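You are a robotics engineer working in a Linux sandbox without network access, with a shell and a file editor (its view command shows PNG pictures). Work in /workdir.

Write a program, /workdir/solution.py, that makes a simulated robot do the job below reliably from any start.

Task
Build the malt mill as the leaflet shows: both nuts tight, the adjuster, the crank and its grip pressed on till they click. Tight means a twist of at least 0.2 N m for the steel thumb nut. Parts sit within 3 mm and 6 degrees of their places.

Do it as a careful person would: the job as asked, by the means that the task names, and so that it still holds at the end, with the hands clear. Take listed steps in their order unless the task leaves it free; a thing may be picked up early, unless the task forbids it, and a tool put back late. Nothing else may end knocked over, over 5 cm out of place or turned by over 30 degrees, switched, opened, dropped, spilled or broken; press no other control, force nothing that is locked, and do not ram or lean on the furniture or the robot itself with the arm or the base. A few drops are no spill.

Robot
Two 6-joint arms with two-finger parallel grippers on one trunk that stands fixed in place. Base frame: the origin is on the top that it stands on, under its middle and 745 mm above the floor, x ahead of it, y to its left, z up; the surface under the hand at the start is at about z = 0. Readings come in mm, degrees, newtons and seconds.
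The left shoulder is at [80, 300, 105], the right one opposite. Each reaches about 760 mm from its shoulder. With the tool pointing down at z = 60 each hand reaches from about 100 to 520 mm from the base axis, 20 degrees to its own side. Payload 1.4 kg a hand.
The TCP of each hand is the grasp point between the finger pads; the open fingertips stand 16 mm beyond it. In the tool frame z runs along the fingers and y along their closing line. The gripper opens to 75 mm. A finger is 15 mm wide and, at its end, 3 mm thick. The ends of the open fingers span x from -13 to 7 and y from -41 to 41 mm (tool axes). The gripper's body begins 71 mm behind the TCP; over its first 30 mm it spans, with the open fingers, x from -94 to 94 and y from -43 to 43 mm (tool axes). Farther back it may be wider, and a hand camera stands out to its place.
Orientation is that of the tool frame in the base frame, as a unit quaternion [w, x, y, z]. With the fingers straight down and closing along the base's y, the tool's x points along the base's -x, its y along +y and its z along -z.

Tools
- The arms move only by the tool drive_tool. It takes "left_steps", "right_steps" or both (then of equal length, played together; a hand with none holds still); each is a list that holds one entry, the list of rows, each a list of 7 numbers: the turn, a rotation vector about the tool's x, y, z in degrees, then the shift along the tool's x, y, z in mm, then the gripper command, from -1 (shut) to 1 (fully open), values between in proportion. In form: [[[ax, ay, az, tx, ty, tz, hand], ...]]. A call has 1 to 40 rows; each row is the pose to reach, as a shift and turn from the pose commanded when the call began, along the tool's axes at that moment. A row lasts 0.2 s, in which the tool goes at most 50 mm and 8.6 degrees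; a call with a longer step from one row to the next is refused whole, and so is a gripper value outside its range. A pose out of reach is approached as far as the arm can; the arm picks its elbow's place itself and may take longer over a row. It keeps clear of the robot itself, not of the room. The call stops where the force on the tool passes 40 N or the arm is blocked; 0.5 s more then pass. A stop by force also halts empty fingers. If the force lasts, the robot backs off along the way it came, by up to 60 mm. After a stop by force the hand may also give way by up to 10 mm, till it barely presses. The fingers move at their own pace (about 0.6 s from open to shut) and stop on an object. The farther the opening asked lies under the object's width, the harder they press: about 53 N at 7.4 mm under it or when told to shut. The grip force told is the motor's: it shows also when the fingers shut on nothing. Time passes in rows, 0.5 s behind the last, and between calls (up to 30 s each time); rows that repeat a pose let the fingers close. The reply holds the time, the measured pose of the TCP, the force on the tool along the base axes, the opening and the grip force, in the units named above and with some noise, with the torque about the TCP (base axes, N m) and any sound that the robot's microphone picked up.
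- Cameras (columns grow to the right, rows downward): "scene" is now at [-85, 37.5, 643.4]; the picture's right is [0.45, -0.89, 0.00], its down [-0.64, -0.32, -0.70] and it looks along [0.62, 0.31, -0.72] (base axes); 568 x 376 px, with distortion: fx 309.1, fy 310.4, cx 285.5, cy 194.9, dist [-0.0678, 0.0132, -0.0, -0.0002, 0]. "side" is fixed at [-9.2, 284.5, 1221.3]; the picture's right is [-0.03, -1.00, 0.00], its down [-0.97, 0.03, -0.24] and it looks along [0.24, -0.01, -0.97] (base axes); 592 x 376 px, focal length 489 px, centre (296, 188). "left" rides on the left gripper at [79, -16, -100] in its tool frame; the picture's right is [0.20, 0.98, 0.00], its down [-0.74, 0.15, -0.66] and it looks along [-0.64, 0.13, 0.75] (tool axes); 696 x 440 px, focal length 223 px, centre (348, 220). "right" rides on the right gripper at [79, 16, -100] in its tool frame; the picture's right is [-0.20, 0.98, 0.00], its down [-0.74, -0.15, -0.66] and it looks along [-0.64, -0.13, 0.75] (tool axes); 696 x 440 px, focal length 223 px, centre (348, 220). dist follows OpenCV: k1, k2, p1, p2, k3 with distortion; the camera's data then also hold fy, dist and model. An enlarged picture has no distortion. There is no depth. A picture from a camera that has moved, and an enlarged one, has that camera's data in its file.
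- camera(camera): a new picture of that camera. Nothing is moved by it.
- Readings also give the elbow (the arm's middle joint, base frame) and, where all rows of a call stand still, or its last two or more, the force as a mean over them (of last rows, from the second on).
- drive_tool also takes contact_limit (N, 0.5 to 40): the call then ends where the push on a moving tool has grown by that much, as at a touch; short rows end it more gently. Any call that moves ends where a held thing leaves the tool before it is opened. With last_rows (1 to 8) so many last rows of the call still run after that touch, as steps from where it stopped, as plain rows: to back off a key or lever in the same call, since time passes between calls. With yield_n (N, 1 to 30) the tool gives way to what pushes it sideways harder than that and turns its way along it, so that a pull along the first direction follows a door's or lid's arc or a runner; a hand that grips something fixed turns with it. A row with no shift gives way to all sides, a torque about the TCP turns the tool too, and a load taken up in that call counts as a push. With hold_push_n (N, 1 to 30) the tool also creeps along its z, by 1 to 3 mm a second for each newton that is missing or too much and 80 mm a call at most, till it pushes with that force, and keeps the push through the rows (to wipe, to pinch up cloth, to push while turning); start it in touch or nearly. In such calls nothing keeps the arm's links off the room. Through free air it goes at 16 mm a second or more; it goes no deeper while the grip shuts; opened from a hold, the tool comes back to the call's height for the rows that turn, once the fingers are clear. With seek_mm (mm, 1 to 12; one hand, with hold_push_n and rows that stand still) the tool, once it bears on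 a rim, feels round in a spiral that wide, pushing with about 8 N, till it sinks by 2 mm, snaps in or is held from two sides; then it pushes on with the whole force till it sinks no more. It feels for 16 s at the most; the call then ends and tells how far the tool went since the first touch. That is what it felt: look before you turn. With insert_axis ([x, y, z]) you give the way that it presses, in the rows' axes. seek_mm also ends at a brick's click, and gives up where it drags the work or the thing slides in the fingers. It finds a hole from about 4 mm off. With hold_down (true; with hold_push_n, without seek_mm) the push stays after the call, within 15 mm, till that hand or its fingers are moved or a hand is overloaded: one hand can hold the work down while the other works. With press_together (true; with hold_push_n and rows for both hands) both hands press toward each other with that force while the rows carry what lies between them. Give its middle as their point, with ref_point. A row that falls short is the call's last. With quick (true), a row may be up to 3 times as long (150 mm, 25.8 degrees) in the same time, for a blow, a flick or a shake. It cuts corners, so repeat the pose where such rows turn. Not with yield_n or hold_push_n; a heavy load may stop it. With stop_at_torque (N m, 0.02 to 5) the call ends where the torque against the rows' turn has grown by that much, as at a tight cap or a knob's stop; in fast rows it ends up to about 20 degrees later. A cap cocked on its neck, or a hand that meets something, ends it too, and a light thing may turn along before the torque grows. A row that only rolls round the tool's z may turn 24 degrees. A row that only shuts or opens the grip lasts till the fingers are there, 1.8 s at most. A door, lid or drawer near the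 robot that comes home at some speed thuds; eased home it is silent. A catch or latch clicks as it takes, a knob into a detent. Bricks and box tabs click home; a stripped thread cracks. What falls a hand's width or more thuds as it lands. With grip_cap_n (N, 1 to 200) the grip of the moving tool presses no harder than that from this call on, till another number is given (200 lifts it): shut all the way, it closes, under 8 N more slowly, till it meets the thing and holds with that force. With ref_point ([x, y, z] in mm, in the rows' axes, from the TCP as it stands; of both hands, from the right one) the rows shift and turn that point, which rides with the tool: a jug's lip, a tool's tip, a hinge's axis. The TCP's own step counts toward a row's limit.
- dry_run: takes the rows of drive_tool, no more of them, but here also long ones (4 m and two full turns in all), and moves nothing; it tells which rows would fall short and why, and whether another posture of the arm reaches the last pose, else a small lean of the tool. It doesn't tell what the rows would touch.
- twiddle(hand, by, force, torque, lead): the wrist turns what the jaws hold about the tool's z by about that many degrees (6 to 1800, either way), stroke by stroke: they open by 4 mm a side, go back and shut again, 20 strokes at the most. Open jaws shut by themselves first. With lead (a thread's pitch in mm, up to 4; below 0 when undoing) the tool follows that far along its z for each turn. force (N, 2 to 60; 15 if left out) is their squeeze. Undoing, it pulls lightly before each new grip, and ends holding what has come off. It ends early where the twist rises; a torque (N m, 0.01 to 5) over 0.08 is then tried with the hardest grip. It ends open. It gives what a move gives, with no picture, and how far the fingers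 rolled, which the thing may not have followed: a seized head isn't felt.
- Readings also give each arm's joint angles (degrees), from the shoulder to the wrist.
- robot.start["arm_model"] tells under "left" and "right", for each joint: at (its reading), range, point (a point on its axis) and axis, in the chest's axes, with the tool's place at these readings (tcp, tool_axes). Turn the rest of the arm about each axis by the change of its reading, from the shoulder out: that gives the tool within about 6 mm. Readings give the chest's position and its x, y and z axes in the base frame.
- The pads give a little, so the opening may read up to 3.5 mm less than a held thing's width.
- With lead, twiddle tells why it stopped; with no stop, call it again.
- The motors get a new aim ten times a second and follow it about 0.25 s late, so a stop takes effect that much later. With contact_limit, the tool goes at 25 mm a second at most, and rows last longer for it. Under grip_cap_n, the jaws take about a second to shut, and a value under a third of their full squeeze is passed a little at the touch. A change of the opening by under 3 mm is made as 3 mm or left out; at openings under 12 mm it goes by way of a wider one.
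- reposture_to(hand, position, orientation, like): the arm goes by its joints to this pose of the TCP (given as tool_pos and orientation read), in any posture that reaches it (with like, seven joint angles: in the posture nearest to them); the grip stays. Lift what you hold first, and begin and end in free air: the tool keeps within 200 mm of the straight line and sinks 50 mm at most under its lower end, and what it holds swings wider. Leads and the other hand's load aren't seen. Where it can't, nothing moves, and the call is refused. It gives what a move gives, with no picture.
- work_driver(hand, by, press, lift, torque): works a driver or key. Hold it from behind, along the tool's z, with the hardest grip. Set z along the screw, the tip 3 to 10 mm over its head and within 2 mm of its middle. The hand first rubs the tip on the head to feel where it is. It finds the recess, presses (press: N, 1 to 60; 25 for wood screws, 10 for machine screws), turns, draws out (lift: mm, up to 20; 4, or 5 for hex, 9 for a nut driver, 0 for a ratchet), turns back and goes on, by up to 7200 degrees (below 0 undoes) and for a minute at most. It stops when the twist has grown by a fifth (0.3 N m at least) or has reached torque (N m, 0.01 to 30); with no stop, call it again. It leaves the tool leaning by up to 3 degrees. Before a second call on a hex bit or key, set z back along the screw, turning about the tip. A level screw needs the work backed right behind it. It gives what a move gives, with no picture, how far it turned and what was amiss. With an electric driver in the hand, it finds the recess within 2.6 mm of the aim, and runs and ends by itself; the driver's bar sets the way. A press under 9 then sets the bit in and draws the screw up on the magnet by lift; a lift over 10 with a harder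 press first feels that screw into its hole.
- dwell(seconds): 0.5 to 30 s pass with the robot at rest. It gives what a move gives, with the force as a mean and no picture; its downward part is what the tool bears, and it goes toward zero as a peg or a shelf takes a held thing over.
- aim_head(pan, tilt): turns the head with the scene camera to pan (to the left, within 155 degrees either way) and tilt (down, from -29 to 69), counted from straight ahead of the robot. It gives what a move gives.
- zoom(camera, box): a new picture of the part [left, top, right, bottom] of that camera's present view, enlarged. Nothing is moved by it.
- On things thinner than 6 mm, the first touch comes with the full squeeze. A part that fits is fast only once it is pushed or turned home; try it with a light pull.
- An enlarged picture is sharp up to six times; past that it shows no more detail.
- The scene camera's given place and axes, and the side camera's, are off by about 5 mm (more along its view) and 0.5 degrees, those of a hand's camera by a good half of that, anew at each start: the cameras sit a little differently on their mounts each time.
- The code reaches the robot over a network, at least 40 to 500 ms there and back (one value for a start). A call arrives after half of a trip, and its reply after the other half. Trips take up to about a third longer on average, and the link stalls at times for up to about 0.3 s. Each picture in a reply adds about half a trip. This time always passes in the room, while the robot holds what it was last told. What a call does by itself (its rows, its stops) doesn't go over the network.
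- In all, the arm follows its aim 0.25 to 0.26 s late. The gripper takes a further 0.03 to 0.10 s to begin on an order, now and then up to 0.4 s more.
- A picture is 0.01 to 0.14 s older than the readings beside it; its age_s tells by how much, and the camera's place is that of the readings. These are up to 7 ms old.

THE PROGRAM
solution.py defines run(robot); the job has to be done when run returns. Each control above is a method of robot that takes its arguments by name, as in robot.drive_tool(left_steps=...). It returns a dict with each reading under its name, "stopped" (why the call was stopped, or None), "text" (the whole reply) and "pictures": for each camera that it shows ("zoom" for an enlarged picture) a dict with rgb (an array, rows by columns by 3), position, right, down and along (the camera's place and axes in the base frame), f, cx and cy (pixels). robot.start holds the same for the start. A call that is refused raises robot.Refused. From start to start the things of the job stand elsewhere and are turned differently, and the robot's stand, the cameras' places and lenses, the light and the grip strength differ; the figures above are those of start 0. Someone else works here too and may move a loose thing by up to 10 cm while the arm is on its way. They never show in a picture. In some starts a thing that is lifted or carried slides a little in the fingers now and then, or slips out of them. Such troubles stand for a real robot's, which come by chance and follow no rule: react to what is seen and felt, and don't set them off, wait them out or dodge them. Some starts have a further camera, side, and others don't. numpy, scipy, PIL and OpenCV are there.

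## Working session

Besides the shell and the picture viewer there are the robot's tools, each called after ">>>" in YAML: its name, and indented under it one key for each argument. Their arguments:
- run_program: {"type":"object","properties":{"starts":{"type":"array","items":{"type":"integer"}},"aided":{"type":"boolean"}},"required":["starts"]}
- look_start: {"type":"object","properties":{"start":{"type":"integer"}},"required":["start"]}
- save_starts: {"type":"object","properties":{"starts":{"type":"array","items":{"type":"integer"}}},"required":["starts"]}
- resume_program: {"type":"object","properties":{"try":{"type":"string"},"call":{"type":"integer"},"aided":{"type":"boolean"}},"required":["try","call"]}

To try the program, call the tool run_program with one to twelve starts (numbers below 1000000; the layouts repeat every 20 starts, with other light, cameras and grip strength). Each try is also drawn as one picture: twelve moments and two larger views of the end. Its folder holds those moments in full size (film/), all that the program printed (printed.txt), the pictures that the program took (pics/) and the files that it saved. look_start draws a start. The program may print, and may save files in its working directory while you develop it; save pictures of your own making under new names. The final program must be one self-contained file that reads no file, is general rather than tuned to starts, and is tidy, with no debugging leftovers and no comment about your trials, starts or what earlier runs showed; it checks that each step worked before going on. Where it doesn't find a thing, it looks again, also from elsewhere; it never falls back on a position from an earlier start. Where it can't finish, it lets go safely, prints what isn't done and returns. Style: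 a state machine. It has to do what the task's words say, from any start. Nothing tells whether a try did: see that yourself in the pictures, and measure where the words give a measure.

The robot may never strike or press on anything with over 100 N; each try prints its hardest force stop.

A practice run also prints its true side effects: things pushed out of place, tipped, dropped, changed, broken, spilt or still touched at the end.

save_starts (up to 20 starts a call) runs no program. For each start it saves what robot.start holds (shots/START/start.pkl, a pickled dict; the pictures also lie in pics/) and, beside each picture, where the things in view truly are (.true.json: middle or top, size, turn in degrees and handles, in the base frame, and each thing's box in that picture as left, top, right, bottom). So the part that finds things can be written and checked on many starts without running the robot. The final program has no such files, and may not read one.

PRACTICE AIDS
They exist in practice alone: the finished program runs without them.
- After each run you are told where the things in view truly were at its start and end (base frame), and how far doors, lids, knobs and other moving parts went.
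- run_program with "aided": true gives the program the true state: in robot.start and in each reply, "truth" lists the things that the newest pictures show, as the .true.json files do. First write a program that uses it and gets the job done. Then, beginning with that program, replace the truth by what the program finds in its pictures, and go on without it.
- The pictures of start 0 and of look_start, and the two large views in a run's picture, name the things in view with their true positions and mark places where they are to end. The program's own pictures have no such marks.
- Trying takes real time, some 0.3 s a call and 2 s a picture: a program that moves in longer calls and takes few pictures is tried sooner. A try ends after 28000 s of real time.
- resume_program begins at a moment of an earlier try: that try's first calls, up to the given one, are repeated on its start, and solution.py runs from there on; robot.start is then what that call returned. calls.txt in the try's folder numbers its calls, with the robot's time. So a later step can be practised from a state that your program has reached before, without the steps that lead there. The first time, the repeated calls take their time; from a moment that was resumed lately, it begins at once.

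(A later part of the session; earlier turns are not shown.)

View /workdir/runs/039_start809/film.png

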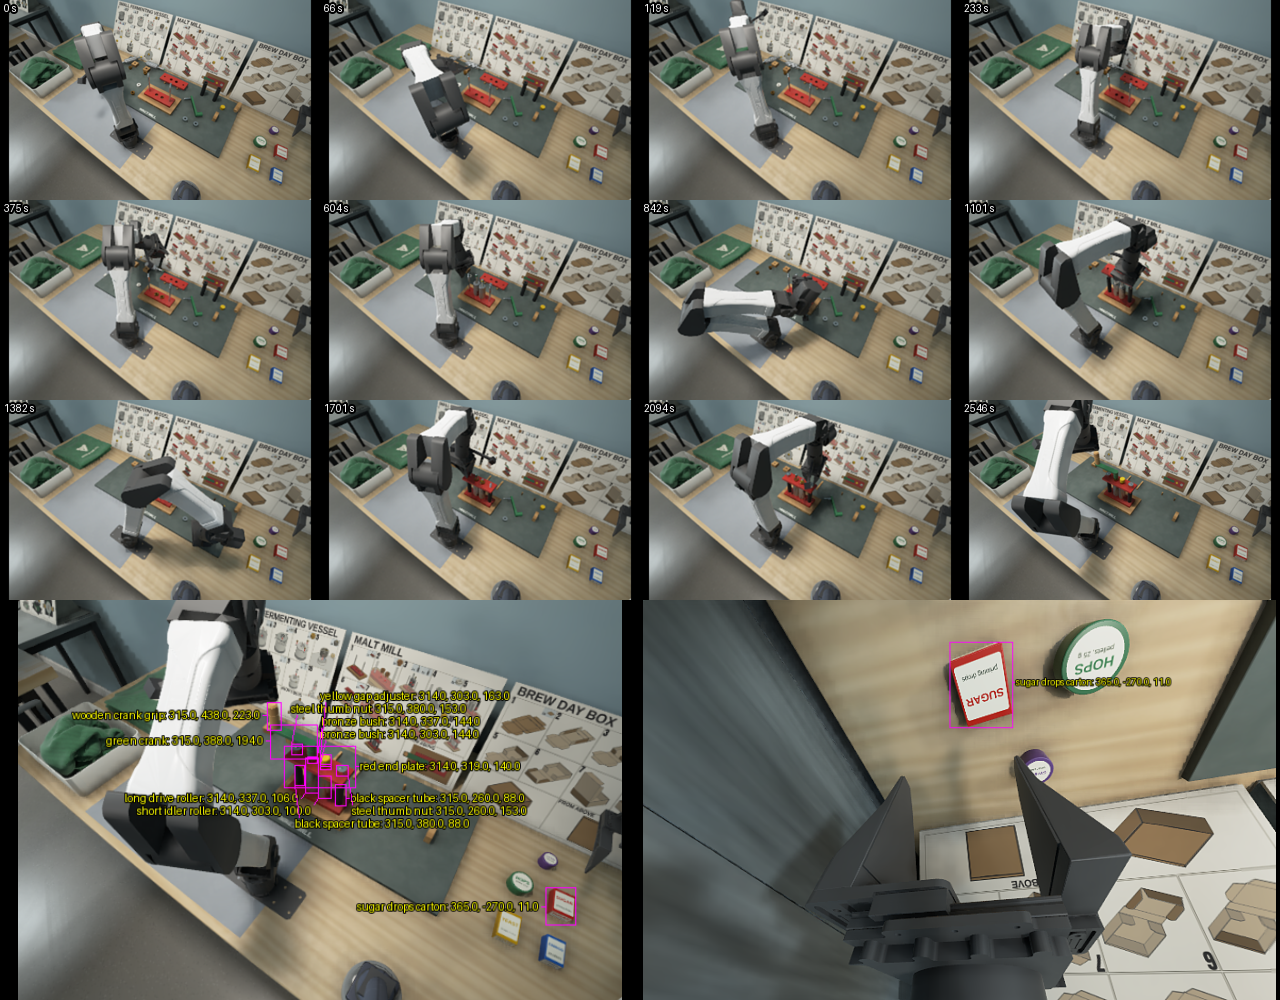

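```bash
cd /workdir; for d in runs/039_*; do echo $d; cat $d/printed.txt; done
```

```text
runs/039_start800
The mill is built.
runs/039_start802
step 13: stopped in row 6 (left hand): the held thing left the tool; the commanded pose is now the measured one
step 15: stopped in row 16 (left hand): the held thing left the tool; the commanded pose is now the measured one
step 16: the grip is gone from its place
The mill is built.
runs/039_start803
step 5: the ring is not where it was
step 5: the ring is gone from its place
The mill is built.
runs/039_start809
step 5: the ring is not where it was
step 5: the ring is gone from its place
The mill is built.
runs/039_start811
step 10: stopped in row 6 (left hand): the held thing left the tool; the commanded pose is now the measured one
step 13: the nut does not go in
step 16: the grip is not where it was
The mill is built.
runs/039_start812
step 2: the bush is gone from its place
step 11: the bush is gone from its place
step 11: no way to grasp the bush
step 11: the bush is gone from its place
step 11: no way to grasp the bush
step 11: stopped in row 19 (left hand): the held thing left the tool; the commanded pose is now the measured one
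step 16: no way to grasp the grip
step 16: no way to grasp the grip
The mill is built.
runs/039_start813
step 15: the crank is not where it was
The mill is built.
runs/039_start817
step 11: stopped in row 26 (left hand): the held thing left the tool; the commanded pose is now the measured one
The mill is built.
```

```bash
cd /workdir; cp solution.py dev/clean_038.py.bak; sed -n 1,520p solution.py
```

```text
"""Builds the malt mill as its leaflet shows, with the left arm and the camera on its hand.

Lengths are in mm, angles in degrees and forces in N. Poses are 4x4 matrices; the table's top is z = 0.
"""
import copy
import itertools
from collections import Counter
from contextlib import suppress
from dataclasses import dataclass, field, replace
from enum import Enum, auto
from functools import cache, cached_property

import cv2
import numpy as np
from scipy import fft, ndimage
from scipy.optimize import least_squares
from scipy.sparse.csgraph import dijkstra
from scipy.spatial.transform import Rotation

UP = np.array([0.0, 0.0, 1.0])


class Trouble(Exception):
    """A move that cannot be planned, or that did not go as planned."""


# ---------------------------------------------------------------- poses

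def pose(rotation=np.eye(3), position=(0, 0, 0)):
    rotation, position = np.asarray(rotation, float), np.asarray(position, float)
    out = np.zeros(np.broadcast_shapes(rotation.shape[:-2], position.shape[:-1]) + (4, 4))
    out[..., :3, :3], out[..., :3, 3], out[..., 3, 3] = rotation, position, 1
    return out


def shift(position):
    return pose(position=position)


def turn(axis, degrees):
    """A turn about the x, y or z axis (0, 1 or 2)."""
    angle = np.radians(degrees)
    i, j = (axis + 1) % 3, (axis + 2) % 3
    out = np.zeros(np.shape(angle) + (4, 4))
    out[..., axis, axis] = out[..., 3, 3] = 1
    out[..., i, i] = out[..., j, j] = np.cos(angle)
    out[..., j, i] = np.sin(angle)
    out[..., i, j] = -out[..., j, i]
    return out


def inverse(frame):
    back = np.swapaxes(frame[..., :3, :3], -1, -2)
    return pose(back, -(back @ frame[..., :3, 3:])[..., 0])


def apply(frame, points):
    points = np.asarray(points, float)
    if points.ndim == 1:
        return frame[..., :3, :3] @ points + frame[..., :3, 3]
    return points @ np.swapaxes(frame[..., :3, :3], -1, -2) + frame[..., None, :3, 3]


def from_twist(twist):
    """The pose given by a rotation vector and a shift."""
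    return pose(Rotation.from_rotvec(twist[:3], degrees=True).as_matrix(), twist[3:])


def to_twist(frame):
    return np.r_[Rotation.from_matrix(frame[:3, :3]).as_rotvec(degrees=True), frame[:3, 3]]


def length(vectors):
    return np.linalg.norm(vectors, axis=-1)


def unit(vectors):
    return vectors / np.maximum(length(vectors), 1e-9)[..., None]


def angle_between(a, b):
    return np.degrees(np.arccos(np.clip(np.sum(unit(a) * unit(b), -1), -1, 1)))


def heading(vector):
    return np.degrees(np.arctan2(vector[..., 1], vector[..., 0]))


def swing(frame, axis):
    """The frame turned about its origin by the least angle that lays its z along the axis."""
    normal = np.cross(frame[:3, 2], axis)
    if length(normal) < 1e-9:
        normal = frame[:3, 0]
    rotation = Rotation.from_rotvec(unit(normal) * angle_between(frame[:3, 2], axis), degrees=True)
    return pose(rotation.as_matrix() @ frame[:3, :3], frame[:3, 3])


def spins(step):
    return turn(2, np.arange(0, 360, step))


def grid(*axes):
    """All combinations of the given values, one array for each axis."""
    return [values.ravel() for values in np.meshgrid(*axes, indexing="ij")]


# ---------------------------------------------------------------- the left arm's kinematics

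ARM_FOOT = np.array([60.0, 300.0, 105.0])
SHOULDER_OUT, UPPER_ARM, FOREARM, WRIST_DROP = 20.0, 264.0, (245.0, 60.0), 74.0
WRIST_TO_TCP = np.array([44.0, 0.0, 166.3])
JOINT_MIN = np.array([-148.0, -88.0, 2.0, -88.0, 2.0, -118.0])
JOINT_MAX = np.array([173.0, 118.0, 175.0, 88.0, 178.0, 118.0])
WORK_MIN = np.maximum(JOINT_MIN, [-110, -55, 22, -88, 10, -118])
WORK_MAX = np.minimum(JOINT_MAX, [105, 118, 175, 88, 170, 118])


def link_frames(joints):
    """The frames at the shoulder, elbow, forearm's end, wrist and TCP."""
    q = np.moveaxis(np.asarray(joints, float), -1, 0)
    shoulder = shift(ARM_FOOT) @ turn(2, -q[0]) @ shift([SHOULDER_OUT, 0, 0]) @ turn(1, q[1])
    elbow = shoulder @ shift([0, 0, UPPER_ARM]) @ turn(1, q[2] - 90)
    knuckle = elbow @ shift([FOREARM[0], 0, FOREARM[1]]) @ turn(1, q[3] - 90)
    wrist = knuckle @ shift([0, 0, -WRIST_DROP]) @ turn(0, q[4] - 90)
    tool = wrist @ turn(2, q[5]) @ turn(1, 180) @ shift(WRIST_TO_TCP)
    return shoulder, elbow, knuckle, wrist, tool


def forward(joints):
    return link_frames(joints)[-1]


def backward(tool):
    """The joint angles of a TCP pose, NaN beyond the arm's length."""
    wrist = apply(tool, -WRIST_TO_TCP) - ARM_FOOT
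    yaw = heading(wrist)
    local = turn(2, -yaw) @ tool @ turn(1, 180)
    pitch = np.arctan2(local[..., 0, 2], local[..., 2, 2])
    out = length(wrist[..., :2]) - SHOULDER_OUT + WRIST_DROP * np.sin(pitch)
    high = wrist[..., 2] + WRIST_DROP * np.cos(pitch)
    fore = np.hypot(*FOREARM)
    with np.errstate(invalid="ignore"):
        bend = np.arccos((out ** 2 + high ** 2 - UPPER_ARM ** 2 - fore ** 2) / (2 * UPPER_ARM * fore))
    second = np.arctan2(out, high) - np.arctan2(fore * np.sin(bend), UPPER_ARM + fore * np.cos(bend))
    third = bend + np.arctan2(FOREARM[1], FOREARM[0])
    return np.degrees(np.stack([
        -np.radians(yaw), second, third, pitch + np.pi - second - third,
        np.arccos(np.clip(local[..., 1, 2], -1, 1)), np.arctan2(local[..., 1, 0], local[..., 1, 1])], -1))


def joint_axes(joints):
    """A point on each joint's axis and its direction, and the frames of the links."""
    frames = shoulder, elbow, knuckle, wrist, _ = link_frames(joints)
    across = shoulder[..., :3, 1]
    points = [np.broadcast_to(ARM_FOOT, across.shape)]
    points += [frame[..., :3, 3] for frame in (shoulder, elbow, knuckle, wrist, wrist)]
    axes = [np.broadcast_to(-UP, across.shape), across, across, across, wrist[..., :3, 0], wrist[..., :3, 2]]
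    return np.stack(points, -2), np.stack(axes, -2), frames


def jacobian(joints):
    """How far the TCP goes for each degree of each joint (3 x 6)."""
    points, axes, frames = joint_axes(joints)
    return np.radians(np.cross(axes, frames[-1][:3, 3] - points)).T


@dataclass
class Load:
    """A force on the tool, along the base axes, and the point of the tool frame where it acts."""
    force: np.ndarray = field(default_factory=lambda: np.zeros(3))
    point: np.ndarray = field(default_factory=lambda: np.zeros(3))


def joint_torques(joints, load):
    """The torques that the arm's own weight and that the load put on the joints, in N m."""
    points, axes, (shoulder, elbow, knuckle, wrist, tool) = joint_axes(joints)

    def torque(force, at):
        return np.sum(np.cross(at[..., None, :] - points, force[..., None, :]) * axes, -1) / 1000

    links = [(2, 11.8, apply(shoulder, [0, 0, UPPER_ARM / 2])), (3, 9.8, apply(elbow, [122, 0, 30])),
             (4, 4.4, apply(knuckle, [0, 0, -37])), (5, 3.9, wrist[..., :3, 3]), (6, 6.9, apply(tool, [-44, 0, -100]))]
    own = sum(torque(-weight * UP, centre) * (np.arange(6) < carriers) for carriers, weight, centre in links)
    return own, torque(load.force, tool[..., :3, 3] + (tool[..., :3, :3] @ load.point[..., None])[..., 0])


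def joint_room(joints):
    """How far the joint nearest to the end of its working range is from it; negative beyond."""
    return np.nan_to_num(np.minimum(joints - WORK_MIN, WORK_MAX - joints).min(-1), nan=-99)


def read_tool(reply):
    w, x, y, z = reply["left_orientation"]
    return pose(Rotation.from_quat([x, y, z, w]).as_matrix(), reply["left_tool_pos"])


def read_joints(reply):
    """The joint readings, sharpened with the finer reading of the TCP's place."""
    joints = np.delete(np.array(reply["left_joint angles"], float), 2)
    slope = jacobian(joints)
    miss = reply["left_tool_pos"] - forward(joints)[:3, 3]
    return joints + slope.T @ np.linalg.solve(slope @ slope.T + 4 * np.eye(3), miss)


# ---------------------------------------------------------------- where the hand and its camera truly are

CAMERA_MOUNT = pose(Rotation.from_matrix([[0.202, -0.739, -0.643], [0.979, 0.152, 0.133], [0, -0.656, 0.755]])
                    .as_matrix(), [78.7, -16.3, -100.1])
ASIDE, DEEP = np.array([[0.8, 0, 0.6], [-0.6, 0, 0.8]])  # across and along the camera's sight between the fingers
FOCAL, PICTURE = 223.1, np.array([696, 440])
BACKLASH = np.array([0.1, 0, 0, 0, 0, 0])
MOTOR_GIVE = np.degrees(1 / np.array([80, 80, 80, 10, 10, 10]))  # degrees for each N m, which the readings show

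# What the readings miss, joint by joint: an offset, a give under torque, a play and an error of scale.
USUAL_ERRORS = np.array([[0, 0, 0, 0, 0, 0], [0, 0.03, 0.015, 0.28, 0.6, 0.6], [0, 0.17, 0, 0.05, 0.15, 0], [0] * 6])
ERROR_SPREAD = np.array([[0, 2, 2, 2.5, 2, 3], [0, 0.015, 0.02, 0.08, 0.3, 0], [0, 0.1, 0, 0.1, 0.2, 0],
                         [0.3, 0.2, 0.2, 0.2, 0.3, 0.15]])
PLAY_TORQUE = np.array([0.25, 0.25, 0.25, 0.05, 0.05, 0.05])
HOME = np.array([0.0, 10, 80, 65, 90, 0])


@dataclass
class Stance:
    """What the true pose of the hand follows from: the joint readings and the torques on the joints."""
    joints: np.ndarray
    torques: np.ndarray


@dataclass
class Calibration:
    """The errors of the joints, the place of the camera on the hand and that of the arm on the table."""
    errors: np.ndarray = field(default_factory=USUAL_ERRORS.copy)
    mount: np.ndarray = field(default_factory=CAMERA_MOUNT.copy)
    foot: np.ndarray = field(default_factory=lambda: np.eye(4))

    SPREAD = np.r_[ERROR_SPREAD.ravel(), 0.3, 0.3, 0.3, 2.5, 2.5, 5, 0.7, 1, 4]

    @classmethod
    def from_deviations(cls, deviations):
        errors, mount, foot = np.split(deviations * cls.SPREAD, [24, 30])
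        return cls(USUAL_ERRORS + errors.reshape(4, 6), CAMERA_MOUNT @ from_twist(mount),
                   from_twist([*foot[:2], 0, 0, 0, foot[2]]))

    def error(self, joints, torques):
        offset, give, play, scale = self.errors
        return offset + give * torques + play * np.tanh(torques / PLAY_TORQUE) + scale * np.radians(joints - HOME)

    def joints(self, stance):
        return stance.joints + self.error(stance.joints, stance.torques)

    def tool(self, joints):
        return self.foot @ forward(joints)

    def solve(self, tool):
        return backward(inverse(self.foot) @ tool)

    def command(self, joints, load):
        """What the motors must be told so that the joints truly stand there and bear the load."""
        reading = joints - self.errors[0]
        own, outer = joint_torques(reading, load)
        return joints - self.error(reading, own + outer) - MOTOR_GIVE * outer


# ---------------------------------------------------------------- shapes

@dataclass
class Solid:
    """A box or a cylinder along z, with round holes (x, y, radius, from z, to z) along z."""
    centre: np.ndarray
    half: np.ndarray
    is_round: bool
    holes: tuple = ()

    def distance(self, points):
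        """How far the points lie outside; the holes count as filled."""
        offset = np.abs(points - self.centre)
        if self.is_round:
            over = np.stack([np.hypot(offset[..., 0], offset[..., 1]), offset[..., 2]], -1) - self.half[1:]
        else:
            over = offset - self.half
        return length(np.maximum(over, 0)) + np.minimum(over.max(-1), 0)

    def hides(self, points, eye, margin):
        """Whether the solid, grown by the margin, lies between each point and the eye."""
        start, way, half = points - self.centre, eye - points + 1e-9, self.half + margin
        ends = (np.array([-half, half])[:, None] - start) / way
        enter, leave = np.maximum(ends.min(0).max(1), 0), np.minimum(ends.max(0).min(1), 1)
        if self.is_round:
            a, b = np.sum(way[:, :2] ** 2, 1), np.sum(way[:, :2] * start[:, :2], 1)
            root = np.sqrt(np.maximum(b * b - a * (np.sum(start[:, :2] ** 2, 1) - half[0] ** 2), 0))
            enter, leave = np.maximum(enter, (-b - root) / a), np.minimum(leave, (-b + root) / a)
        hidden = enter < leave
        for x, y, radius, low, high in self.holes:
            passes = True
            for step in (enter, leave):
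                at = points + way * step[:, None]
                passes &= (length(at[:, :2] - (x, y)) < radius - margin) & (at[:, 2] > low) & (at[:, 2] < high)
            hidden &= ~passes
        return hidden


class Shape:
    """Solids, the edges by which a picture shows them, and flutes, of which only the direction is known."""

    def __init__(self):
        self.solids, self.lines, self.arcs, self.barrels, self.flutes = [], [], [], [], []

    def box(self, centre, size, holes=(), axes=(0, 1, 2)):
        """A box with holes (x, y, radius) through it, and edges along the given axes."""
        centre, half = np.array(centre, float), np.array(size) / 2
        self.solids.append(Solid(centre, half, False, tuple((x, y, r, -1e3, 1e3) for x, y, r in holes)))
        for axis, a, b in itertools.product(axes, (-1, 1), (-1, 1)):
            self.lines.append([centre + half * np.roll([end, a, b], axis) for end in (-1, 1)])
        self.arcs += [(x, y, centre[2] + side * half[2], r, 0, 360) for x, y, r in holes for side in (-1, 1)]
        return self

    def lathe(self, profile, at=(0, 0), bore=(), arc=(0, 360)):
        """A turned body from the (radius, z) outlines of its outside and of its bore, bottom first."""
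        holes = ()
        if bore:
            holes = ((*at, min(bore)[0], bore[0][1] - 0.1, bore[-1][1] + 0.1),)
            self.arcs += [(*at, z, radius, 0, 360) for radius, z in bore]
        self.arcs += [(*at, z, radius, *arc) for radius, z in profile]
        for (r0, z0), (r1, z1) in zip(profile, profile[1:]):
            if z1 > z0:
                half = np.array([min(r0, r1), min(r0, r1), (z1 - z0) / 2])
                self.solids.append(Solid(np.array([*at, (z0 + z1) / 2]), half, True, holes))
                if r0 == r1:
                    self.barrels.append((*at, z0, z1, r0))
        return self

    def add(self, other, offset):
        """Takes in another shape, shifted by the offset."""
        x, y, z = offset
        self.solids += [replace(solid, centre=solid.centre + offset, holes=tuple(
            np.add(hole, (x, y, 0, z, z)) for hole in solid.holes)) for solid in other.solids]
        self.lines += [np.add(line, offset) for line in other.lines]
        self.flutes += [np.add(line, offset) for line in other.flutes]
        self.arcs += [np.add(arc, (x, y, z, 0, 0, 0)) for arc in other.arcs]
        self.barrels += [np.add(barrel, (x, y, z, z, 0)) for barrel in other.barrels]
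        return self

    @cached_property
    def size(self):
        return length(np.ptp(self.corners, axis=0))

    @cached_property
    def corners(self):
        """The corners of the box around the shape."""
        ends = np.array([solid.centre + side * solid.half for solid in self.solids for side in (-1, 1)])
        return np.stack(grid(*zip(ends.min(0), ends.max(0))), 1)

    @cached_property
    def skin(self):
        """Points on the surface of the shape."""
        points = []
        for solid in self.solids:
            spots = np.stack(grid(*[np.linspace(-0.9, 0.9, 3 + int(half ** 0.7)) for half in solid.half]), 1)
            if solid.is_round:
                out = np.maximum(length(spots[:, :2]), np.abs(spots[:, 2]))
            else:
                out = np.abs(spots).max(1)
            spots = solid.centre + (spots / out[:, None].clip(0.1))[out > 0.8] * solid.half
            for x, y, radius, low, high in solid.holes:
                spots = spots[(length(spots[:, :2] - (x, y)) > radius + 1) | (spots[:, 2] < low) | (spots[:, 2] > high)]
            points.append(spots)
        return np.concatenate(points)

    def distance(self, points):
        return np.min([solid.distance(points) for solid in self.solids], 0)

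    def hides(self, points, eye, margin=-0.15):
        hidden = np.zeros(len(points), bool)
        for solid in self.solids:
            hidden |= solid.hides(points, eye, margin)
        return hidden

    def edges(self, eye, spacing, fluted=False):
        """Points along all edges and along the flanks of the barrels as seen from the eye, and their directions."""
        lines, points, ways = self.lines + self.flutes * fluted, [], []
        for x, y, low, high, radius in self.barrels:
            towards = eye[:2] - (x, y)
            if length(towards) > radius:
                for side in (-1, 1):
                    angle = np.arctan2(towards[1], towards[0]) + side * np.arccos(radius / length(towards))
                    lines.append([np.array([x + radius * np.cos(angle), y + radius * np.sin(angle), z])
                                  for z in (low, high)])
        for start, end in lines:
            count = max(int(length(end - start) / spacing), 1)
            points.append(start + np.outer((np.arange(count) + 0.5) / count, end - start))
            ways.append(np.tile(unit(end - start), (count, 1)))
        for x, y, z, radius, first, last in self.arcs:
            count = max(int(np.radians(last - first) * radius / spacing), 12)
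            angle = np.radians(np.linspace(first, last, count, endpoint=False))
            points.append(np.c_[x + radius * np.cos(angle), y + radius * np.sin(angle), np.full(count, z)])
            ways.append(np.c_[-np.sin(angle), np.cos(angle), 0 * angle])
        return np.concatenate(points), np.concatenate(ways)


# ---------------------------------------------------------------- fitting shapes to pictures

def edge_field(image, faint):
    """For each pixel the way of its edge, as a complex number of twice the angle that is near 1 for a clear edge."""
    across, down = [cv2.Sobel(image, cv2.CV_32F, *order, scale=1 / 8) for order in ((1, 0), (0, 1))]
    xx, xy, yy = [cv2.transform(a * b, np.ones((1, 3))) for a, b in ((across, across), (across, down), (down, down))]
    return (xx - yy + 2j * xy) * (1 / (xx + yy + np.float32(faint) ** 2))


def doubled(normals):
    return (normals[..., 0] + 1j * normals[..., 1]) ** 2


class View:
    """A picture of the hand's camera, with the pose of the camera and the things that may hide others in it."""

    def __init__(self, picture, stance, opening=75.0):
        self.rgb, self.focal, self.stance, self.opening = picture["rgb"], picture["f"], stance, opening
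        self.centre = np.array([picture["cx"], picture["cy"]]) - 0.5
        self.size = np.array(self.rgb.shape[1::-1])
        self.smooth = cv2.GaussianBlur(self.rgb.astype(np.float32), (0, 0), 0.8)
        self.grain = max(np.median(length(np.diff(self.smooth[::4], axis=1))), 0.25)
        self.camera = self.tool = None
        self.blockers, self.fields = [], {}

    def place(self, calibration):
        self.tool = calibration.tool(calibration.joints(self.stance))
        self.camera = self.tool @ calibration.mount
        return self

    def behind(self, blockers):
        view = copy.copy(self)
        view.blockers = blockers
        return view

    def moved(self, move):
        view = copy.copy(self)
        view.tool, view.camera = move @ self.tool, move @ self.camera
        return view

    def among(self, things, target):
        """The same view with those things as blockers that may stand between the camera and the target."""
        eye, middle = self.camera[:3, 3], target.middle()

        def in_the_way(thing):
            sight = np.linspace(eye, middle, 20)
            return thing.kind.shape.distance(apply(inverse(thing.frame), sight)).min() < target.kind.shape.size / 2

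        return self.behind([thing for thing in things
                            if thing is not target and not thing.is_block and in_the_way(thing)])

    def colours(self, thing):
        """The z in its own frame and the colour of each visible point of a thing."""
        shape = thing.kind.shape
        points = shape.skin[~shape.hides(shape.skin, apply(inverse(thing.frame), self.camera[:3, 3]))]
        points = points[self.shows(apply(thing.frame, points))]
        return points[:, 2], self.colours_at(apply(thing.frame, points))

    def colours_at(self, points):
        columns, rows = np.round(self.project(points)).astype(int).T
        return self.smooth[rows, columns]

    def level_points(self, height):
        """Where the lines of sight of every fourth pixel come down to a height."""
        rows, columns = grid(*[np.arange(2, size, 4) for size in self.size[::-1]])
        ways = np.c_[(np.c_[columns, rows] - self.centre) / self.focal, np.ones(len(rows))] @ self.camera[:3, :3].T
        return self.camera[:3, 3] + ways * (height - self.camera[2, 3]) / np.minimum(ways[:, 2:], -0.05)

    def project(self, points):
        local = (points - self.camera[:3, 3]) @ self.camera[:3, :3]
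        return local[..., :2] / np.maximum(local[..., 2:], 1) * self.focal + self.centre

    def mm_per_pixel(self, point):
        local = apply(inverse(self.camera), point)
        return max(local[2], 20) / self.focal

    def shows(self, points, border=3):
        """Whether the points lie in the picture and neither the gripper nor a blocker hides them."""
        pixels = self.project(points)
        seen = np.all((pixels > border) & (pixels < self.size - 1 - border), 1)
        seen &= (points - self.camera[:3, 3]) @ self.camera[:3, 2] > 20
        to_tool = inverse(self.tool)
        seen[seen] = ~gripper_hides(apply(to_tool, points[seen]), apply(to_tool, self.camera[:3, 3]), self.opening)
        for thing in self.blockers:
            back = inverse(thing.frame)
            seen[seen] = ~thing.kind.shape.hides(apply(back, points[seen]), apply(back, self.camera[:3, 3]), 0.5)
        return seen

    def outline(self, shape, frame, spacing, fluted=False):
        """The visible edge points of a shape, their pixels, and the normals of the edges in the picture."""
        eye = apply(inverse(frame), self.camera[:3, 3])
        points, ways = shape.edges(eye, spacing, fluted)
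        clear = ~shape.hides(points, eye)
        points, ways = apply(frame, points[clear]), ways[clear] @ frame[:3, :3].T
        seen = self.shows(points)
        points, ways = points[seen], ways[seen]
        pixels = self.project(points)
        along = self.project(points + 0.1 * ways) - pixels
        long_enough = length(along) > 0.025 / self.mm_per_pixel(frame[:3, 3])
        return points[long_enough], pixels[long_enough], unit(along[long_enough]) @ [[0, 1], [-1, 0]]

    def agreement(self, shape, frames, blur):
        """How well the edges of the shape lie on the picture's in each of some like poses, and how many count."""
        middle = frames[len(frames) // 2]
        points, _, normals = self.outline(shape, middle, shape.size / 25, True)
        if len(points) < 8:
            return np.zeros(len(frames)), 0
        step = max(round(0.7 * blur / self.mm_per_pixel(points.mean(0))), 1)
        if step not in self.fields:
            small = cv2.resize(self.smooth, None, fx=1 / step, fy=1 / step, interpolation=cv2.INTER_AREA)
            self.fields[step] = np.pad(edge_field(small, 1.5 + self.grain), 1)
        edges = self.fields[step]
        pixels = (self.project(apply(frames @ inverse(middle), points)) + 0.5) / step + 1
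        columns, rows = np.moveaxis(np.clip(pixels, 0, np.array(edges.shape[::-1]) - 1).astype(int), -1, 0)
        return (edges[rows, columns] * doubled(normals).conj()).real.sum(1), len(points)

    def steps(self, pixels, normals, reach):
        """Where the colour steps along each normal, and how clearly (0 to 1; 0 where it does not)."""
        offsets = np.arange(-reach - 2, reach + 3, dtype=np.float32)
        along = normals @ [[0, 1], [-1, 0]]
        colours = 0
```

```bash
cd /workdir; grep -n "^class \|^def \|^# ---\|^# ==" solution.py | sed -n 1,200p; grep -n "open(\|pickle\|import \|truth\|time\.sleep" solution.py
```

```text
23:class Trouble(Exception):
27:# ---------------------------------------------------------------- poses
29:def pose(rotation=np.eye(3), position=(0, 0, 0)):
36:def shift(position):
40:def turn(axis, degrees):
52:def inverse(frame):
57:def apply(frame, points):
64:def from_twist(twist):
69:def to_twist(frame):
73:def length(vectors):
77:def unit(vectors):
81:def angle_between(a, b):
85:def heading(vector):
89:def swing(frame, axis):
98:def spins(step):
102:def grid(*axes):
107:# ---------------------------------------------------------------- the left arm's kinematics
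118:def link_frames(joints):
129:def forward(joints):
133:def backward(tool):
151:def joint_axes(joints):
161:def jacobian(joints):
168:class Load:
174:def joint_torques(joints, load):
187:def joint_room(joints):
192:def read_tool(reply):
197:def read_joints(reply):
205:# ---------------------------------------------------------------- where the hand and its camera truly are
223:class Stance:
230:class Calibration:
264:# ---------------------------------------------------------------- shapes
267:class Solid:
302:class Shape:
400:# ---------------------------------------------------------------- fitting shapes to pictures
402:def edge_field(image, faint):
409:def doubled(normals):
413:class View:
536:def gripper_hides(points, eye, opening):
548:def pixel_slopes(view, points, normals, pivot):
556:def nudge(frame, twist):
562:def offset_from(frame, origin):
567:class Fit:
573:def refine(shape, prior, views, spread, tolerances):
612:def best_of(shape, frames, views, blur=1.5):
619:def leads_among(shape, groups, views, blur):
625:def raised(frames, heights):
630:def displaced(frame, reach, step, yaws=(0,)):
637:def tipped(frame, reach, step):
644:# ---------------------------------------------------------------- the things of the job
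652:class Band:
661:class Kind:
692:class Thing:
749:def roller(name, top, tip):
757:def base_shape():
765:def crank_shape():
773:def plate_shape():
778:def turned(profile, bore):
812:def bench_shape():
824:def block(low, high, frame=np.eye(4)):
829:def surroundings(bench, parts=()):
848:class Step:
881:# ---------------------------------------------------------------- keeping clear of things
883:def finger_balls():
904:def balls_around(shape):
916:def box_distance(points, centre, half):
920:class Room:
1047:def landmarks(joints):
1052:# ---------------------------------------------------------------- moving the arm
1057:class Arm:
1194:# ---------------------------------------------------------------- taking pictures
1196:def take_view(arm, points):
1216:def share_in_view(calibration, tools, points, opening):
1225:def viewpoints(room, points, distances, tilts, opening, above=0.0):
1243:def patch(middle, reach):
1248:def effort(joints, start):
1253:def around(point, reach):
1258:# ---------------------------------------------------------------- calibrating on the mill's base
1260:def level(place):
1265:def laid_flat(view, image, corner, cell, counts):
1273:def spot_base(view, middle):
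1290:def sight_base(view, guess, reach):
1298:def calibrate(sightings):
1318:def sighting_miss(sighting, calibration, base):
1325:# ---------------------------------------------------------------- finding the loose parts
1331:class Find:
1336:def ranked(finds):
1340:def colour_misses(seen, colour):
1346:class Sweep:
1424:def from_above(kind, turns):
1437:def views_of(thing, views, others, count=4):
1446:def off_colour(thing, views):
1457:def looks_like_twin(thing, views):
1475:def home_in(thing, views, supports):
1494:def twins(thing):
1509:def glance(thing, views, reach=4.5):
1517:def identify(thing, views, supports):
1526:def finds_of(kind, tries, sweep, spent):
1548:def find_parts(wanted, sweep, spent=(), patience=3):
1562:# ---------------------------------------------------------------- choosing grasps
1573:class Grasp:
1593:def grasps_of(kind):
1617:class Spot:
1635:def alike(thing, step=12):
1644:def backing_way(tools):
1650:def strain(calibration, tools, push=0.0):
1659:def hardships(room, spot, grasps, others, slack):
1693:class Plan:
1704:def free_place(room, bench, part):
1715:def stages_of(room, bench, part):
1722:def anywhere(room, bench, part):
1727:def anyhow(room, bench, part):
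1733:def plan_move(room, bench, part, goal, rise=LIFT):
1755:def plan_hold(room, part, push):
1765:def goals_of(step, frame):
1776:def plan_strokes(room, nut, seat):
1797:def plan_poke(room, points):
1810:def plan_drag(room, part):
1837:# ---------------------------------------------------------------- looking closely
1839:def spread_along(frame, deviations):
1845:def refit(thing, views, spread, pivot=None):
1853:def greenness(view, frames):
1864:class Mill:
1951:# ---------------------------------------------------------------- the skills of the hand
1958:class Hand:
2364:# ---------------------------------------------------------------- the job
2371:class State(Enum):
2390:class Progress:
2402:class Builder:
2729:def run(robot):
5:import copy
6:import itertools
7:from collections import Counter
8:from contextlib import suppress
9:from dataclasses import dataclass, field, replace
10:from enum import Enum, auto
11:from functools import cache, cached_property
13:import cv2
14:import numpy as np
15:from scipy import fft, ndimage
16:from scipy.optimize import least_squares
17:from scipy.sparse.csgraph import dijkstra
18:from scipy.spatial.transform import Rotation
```

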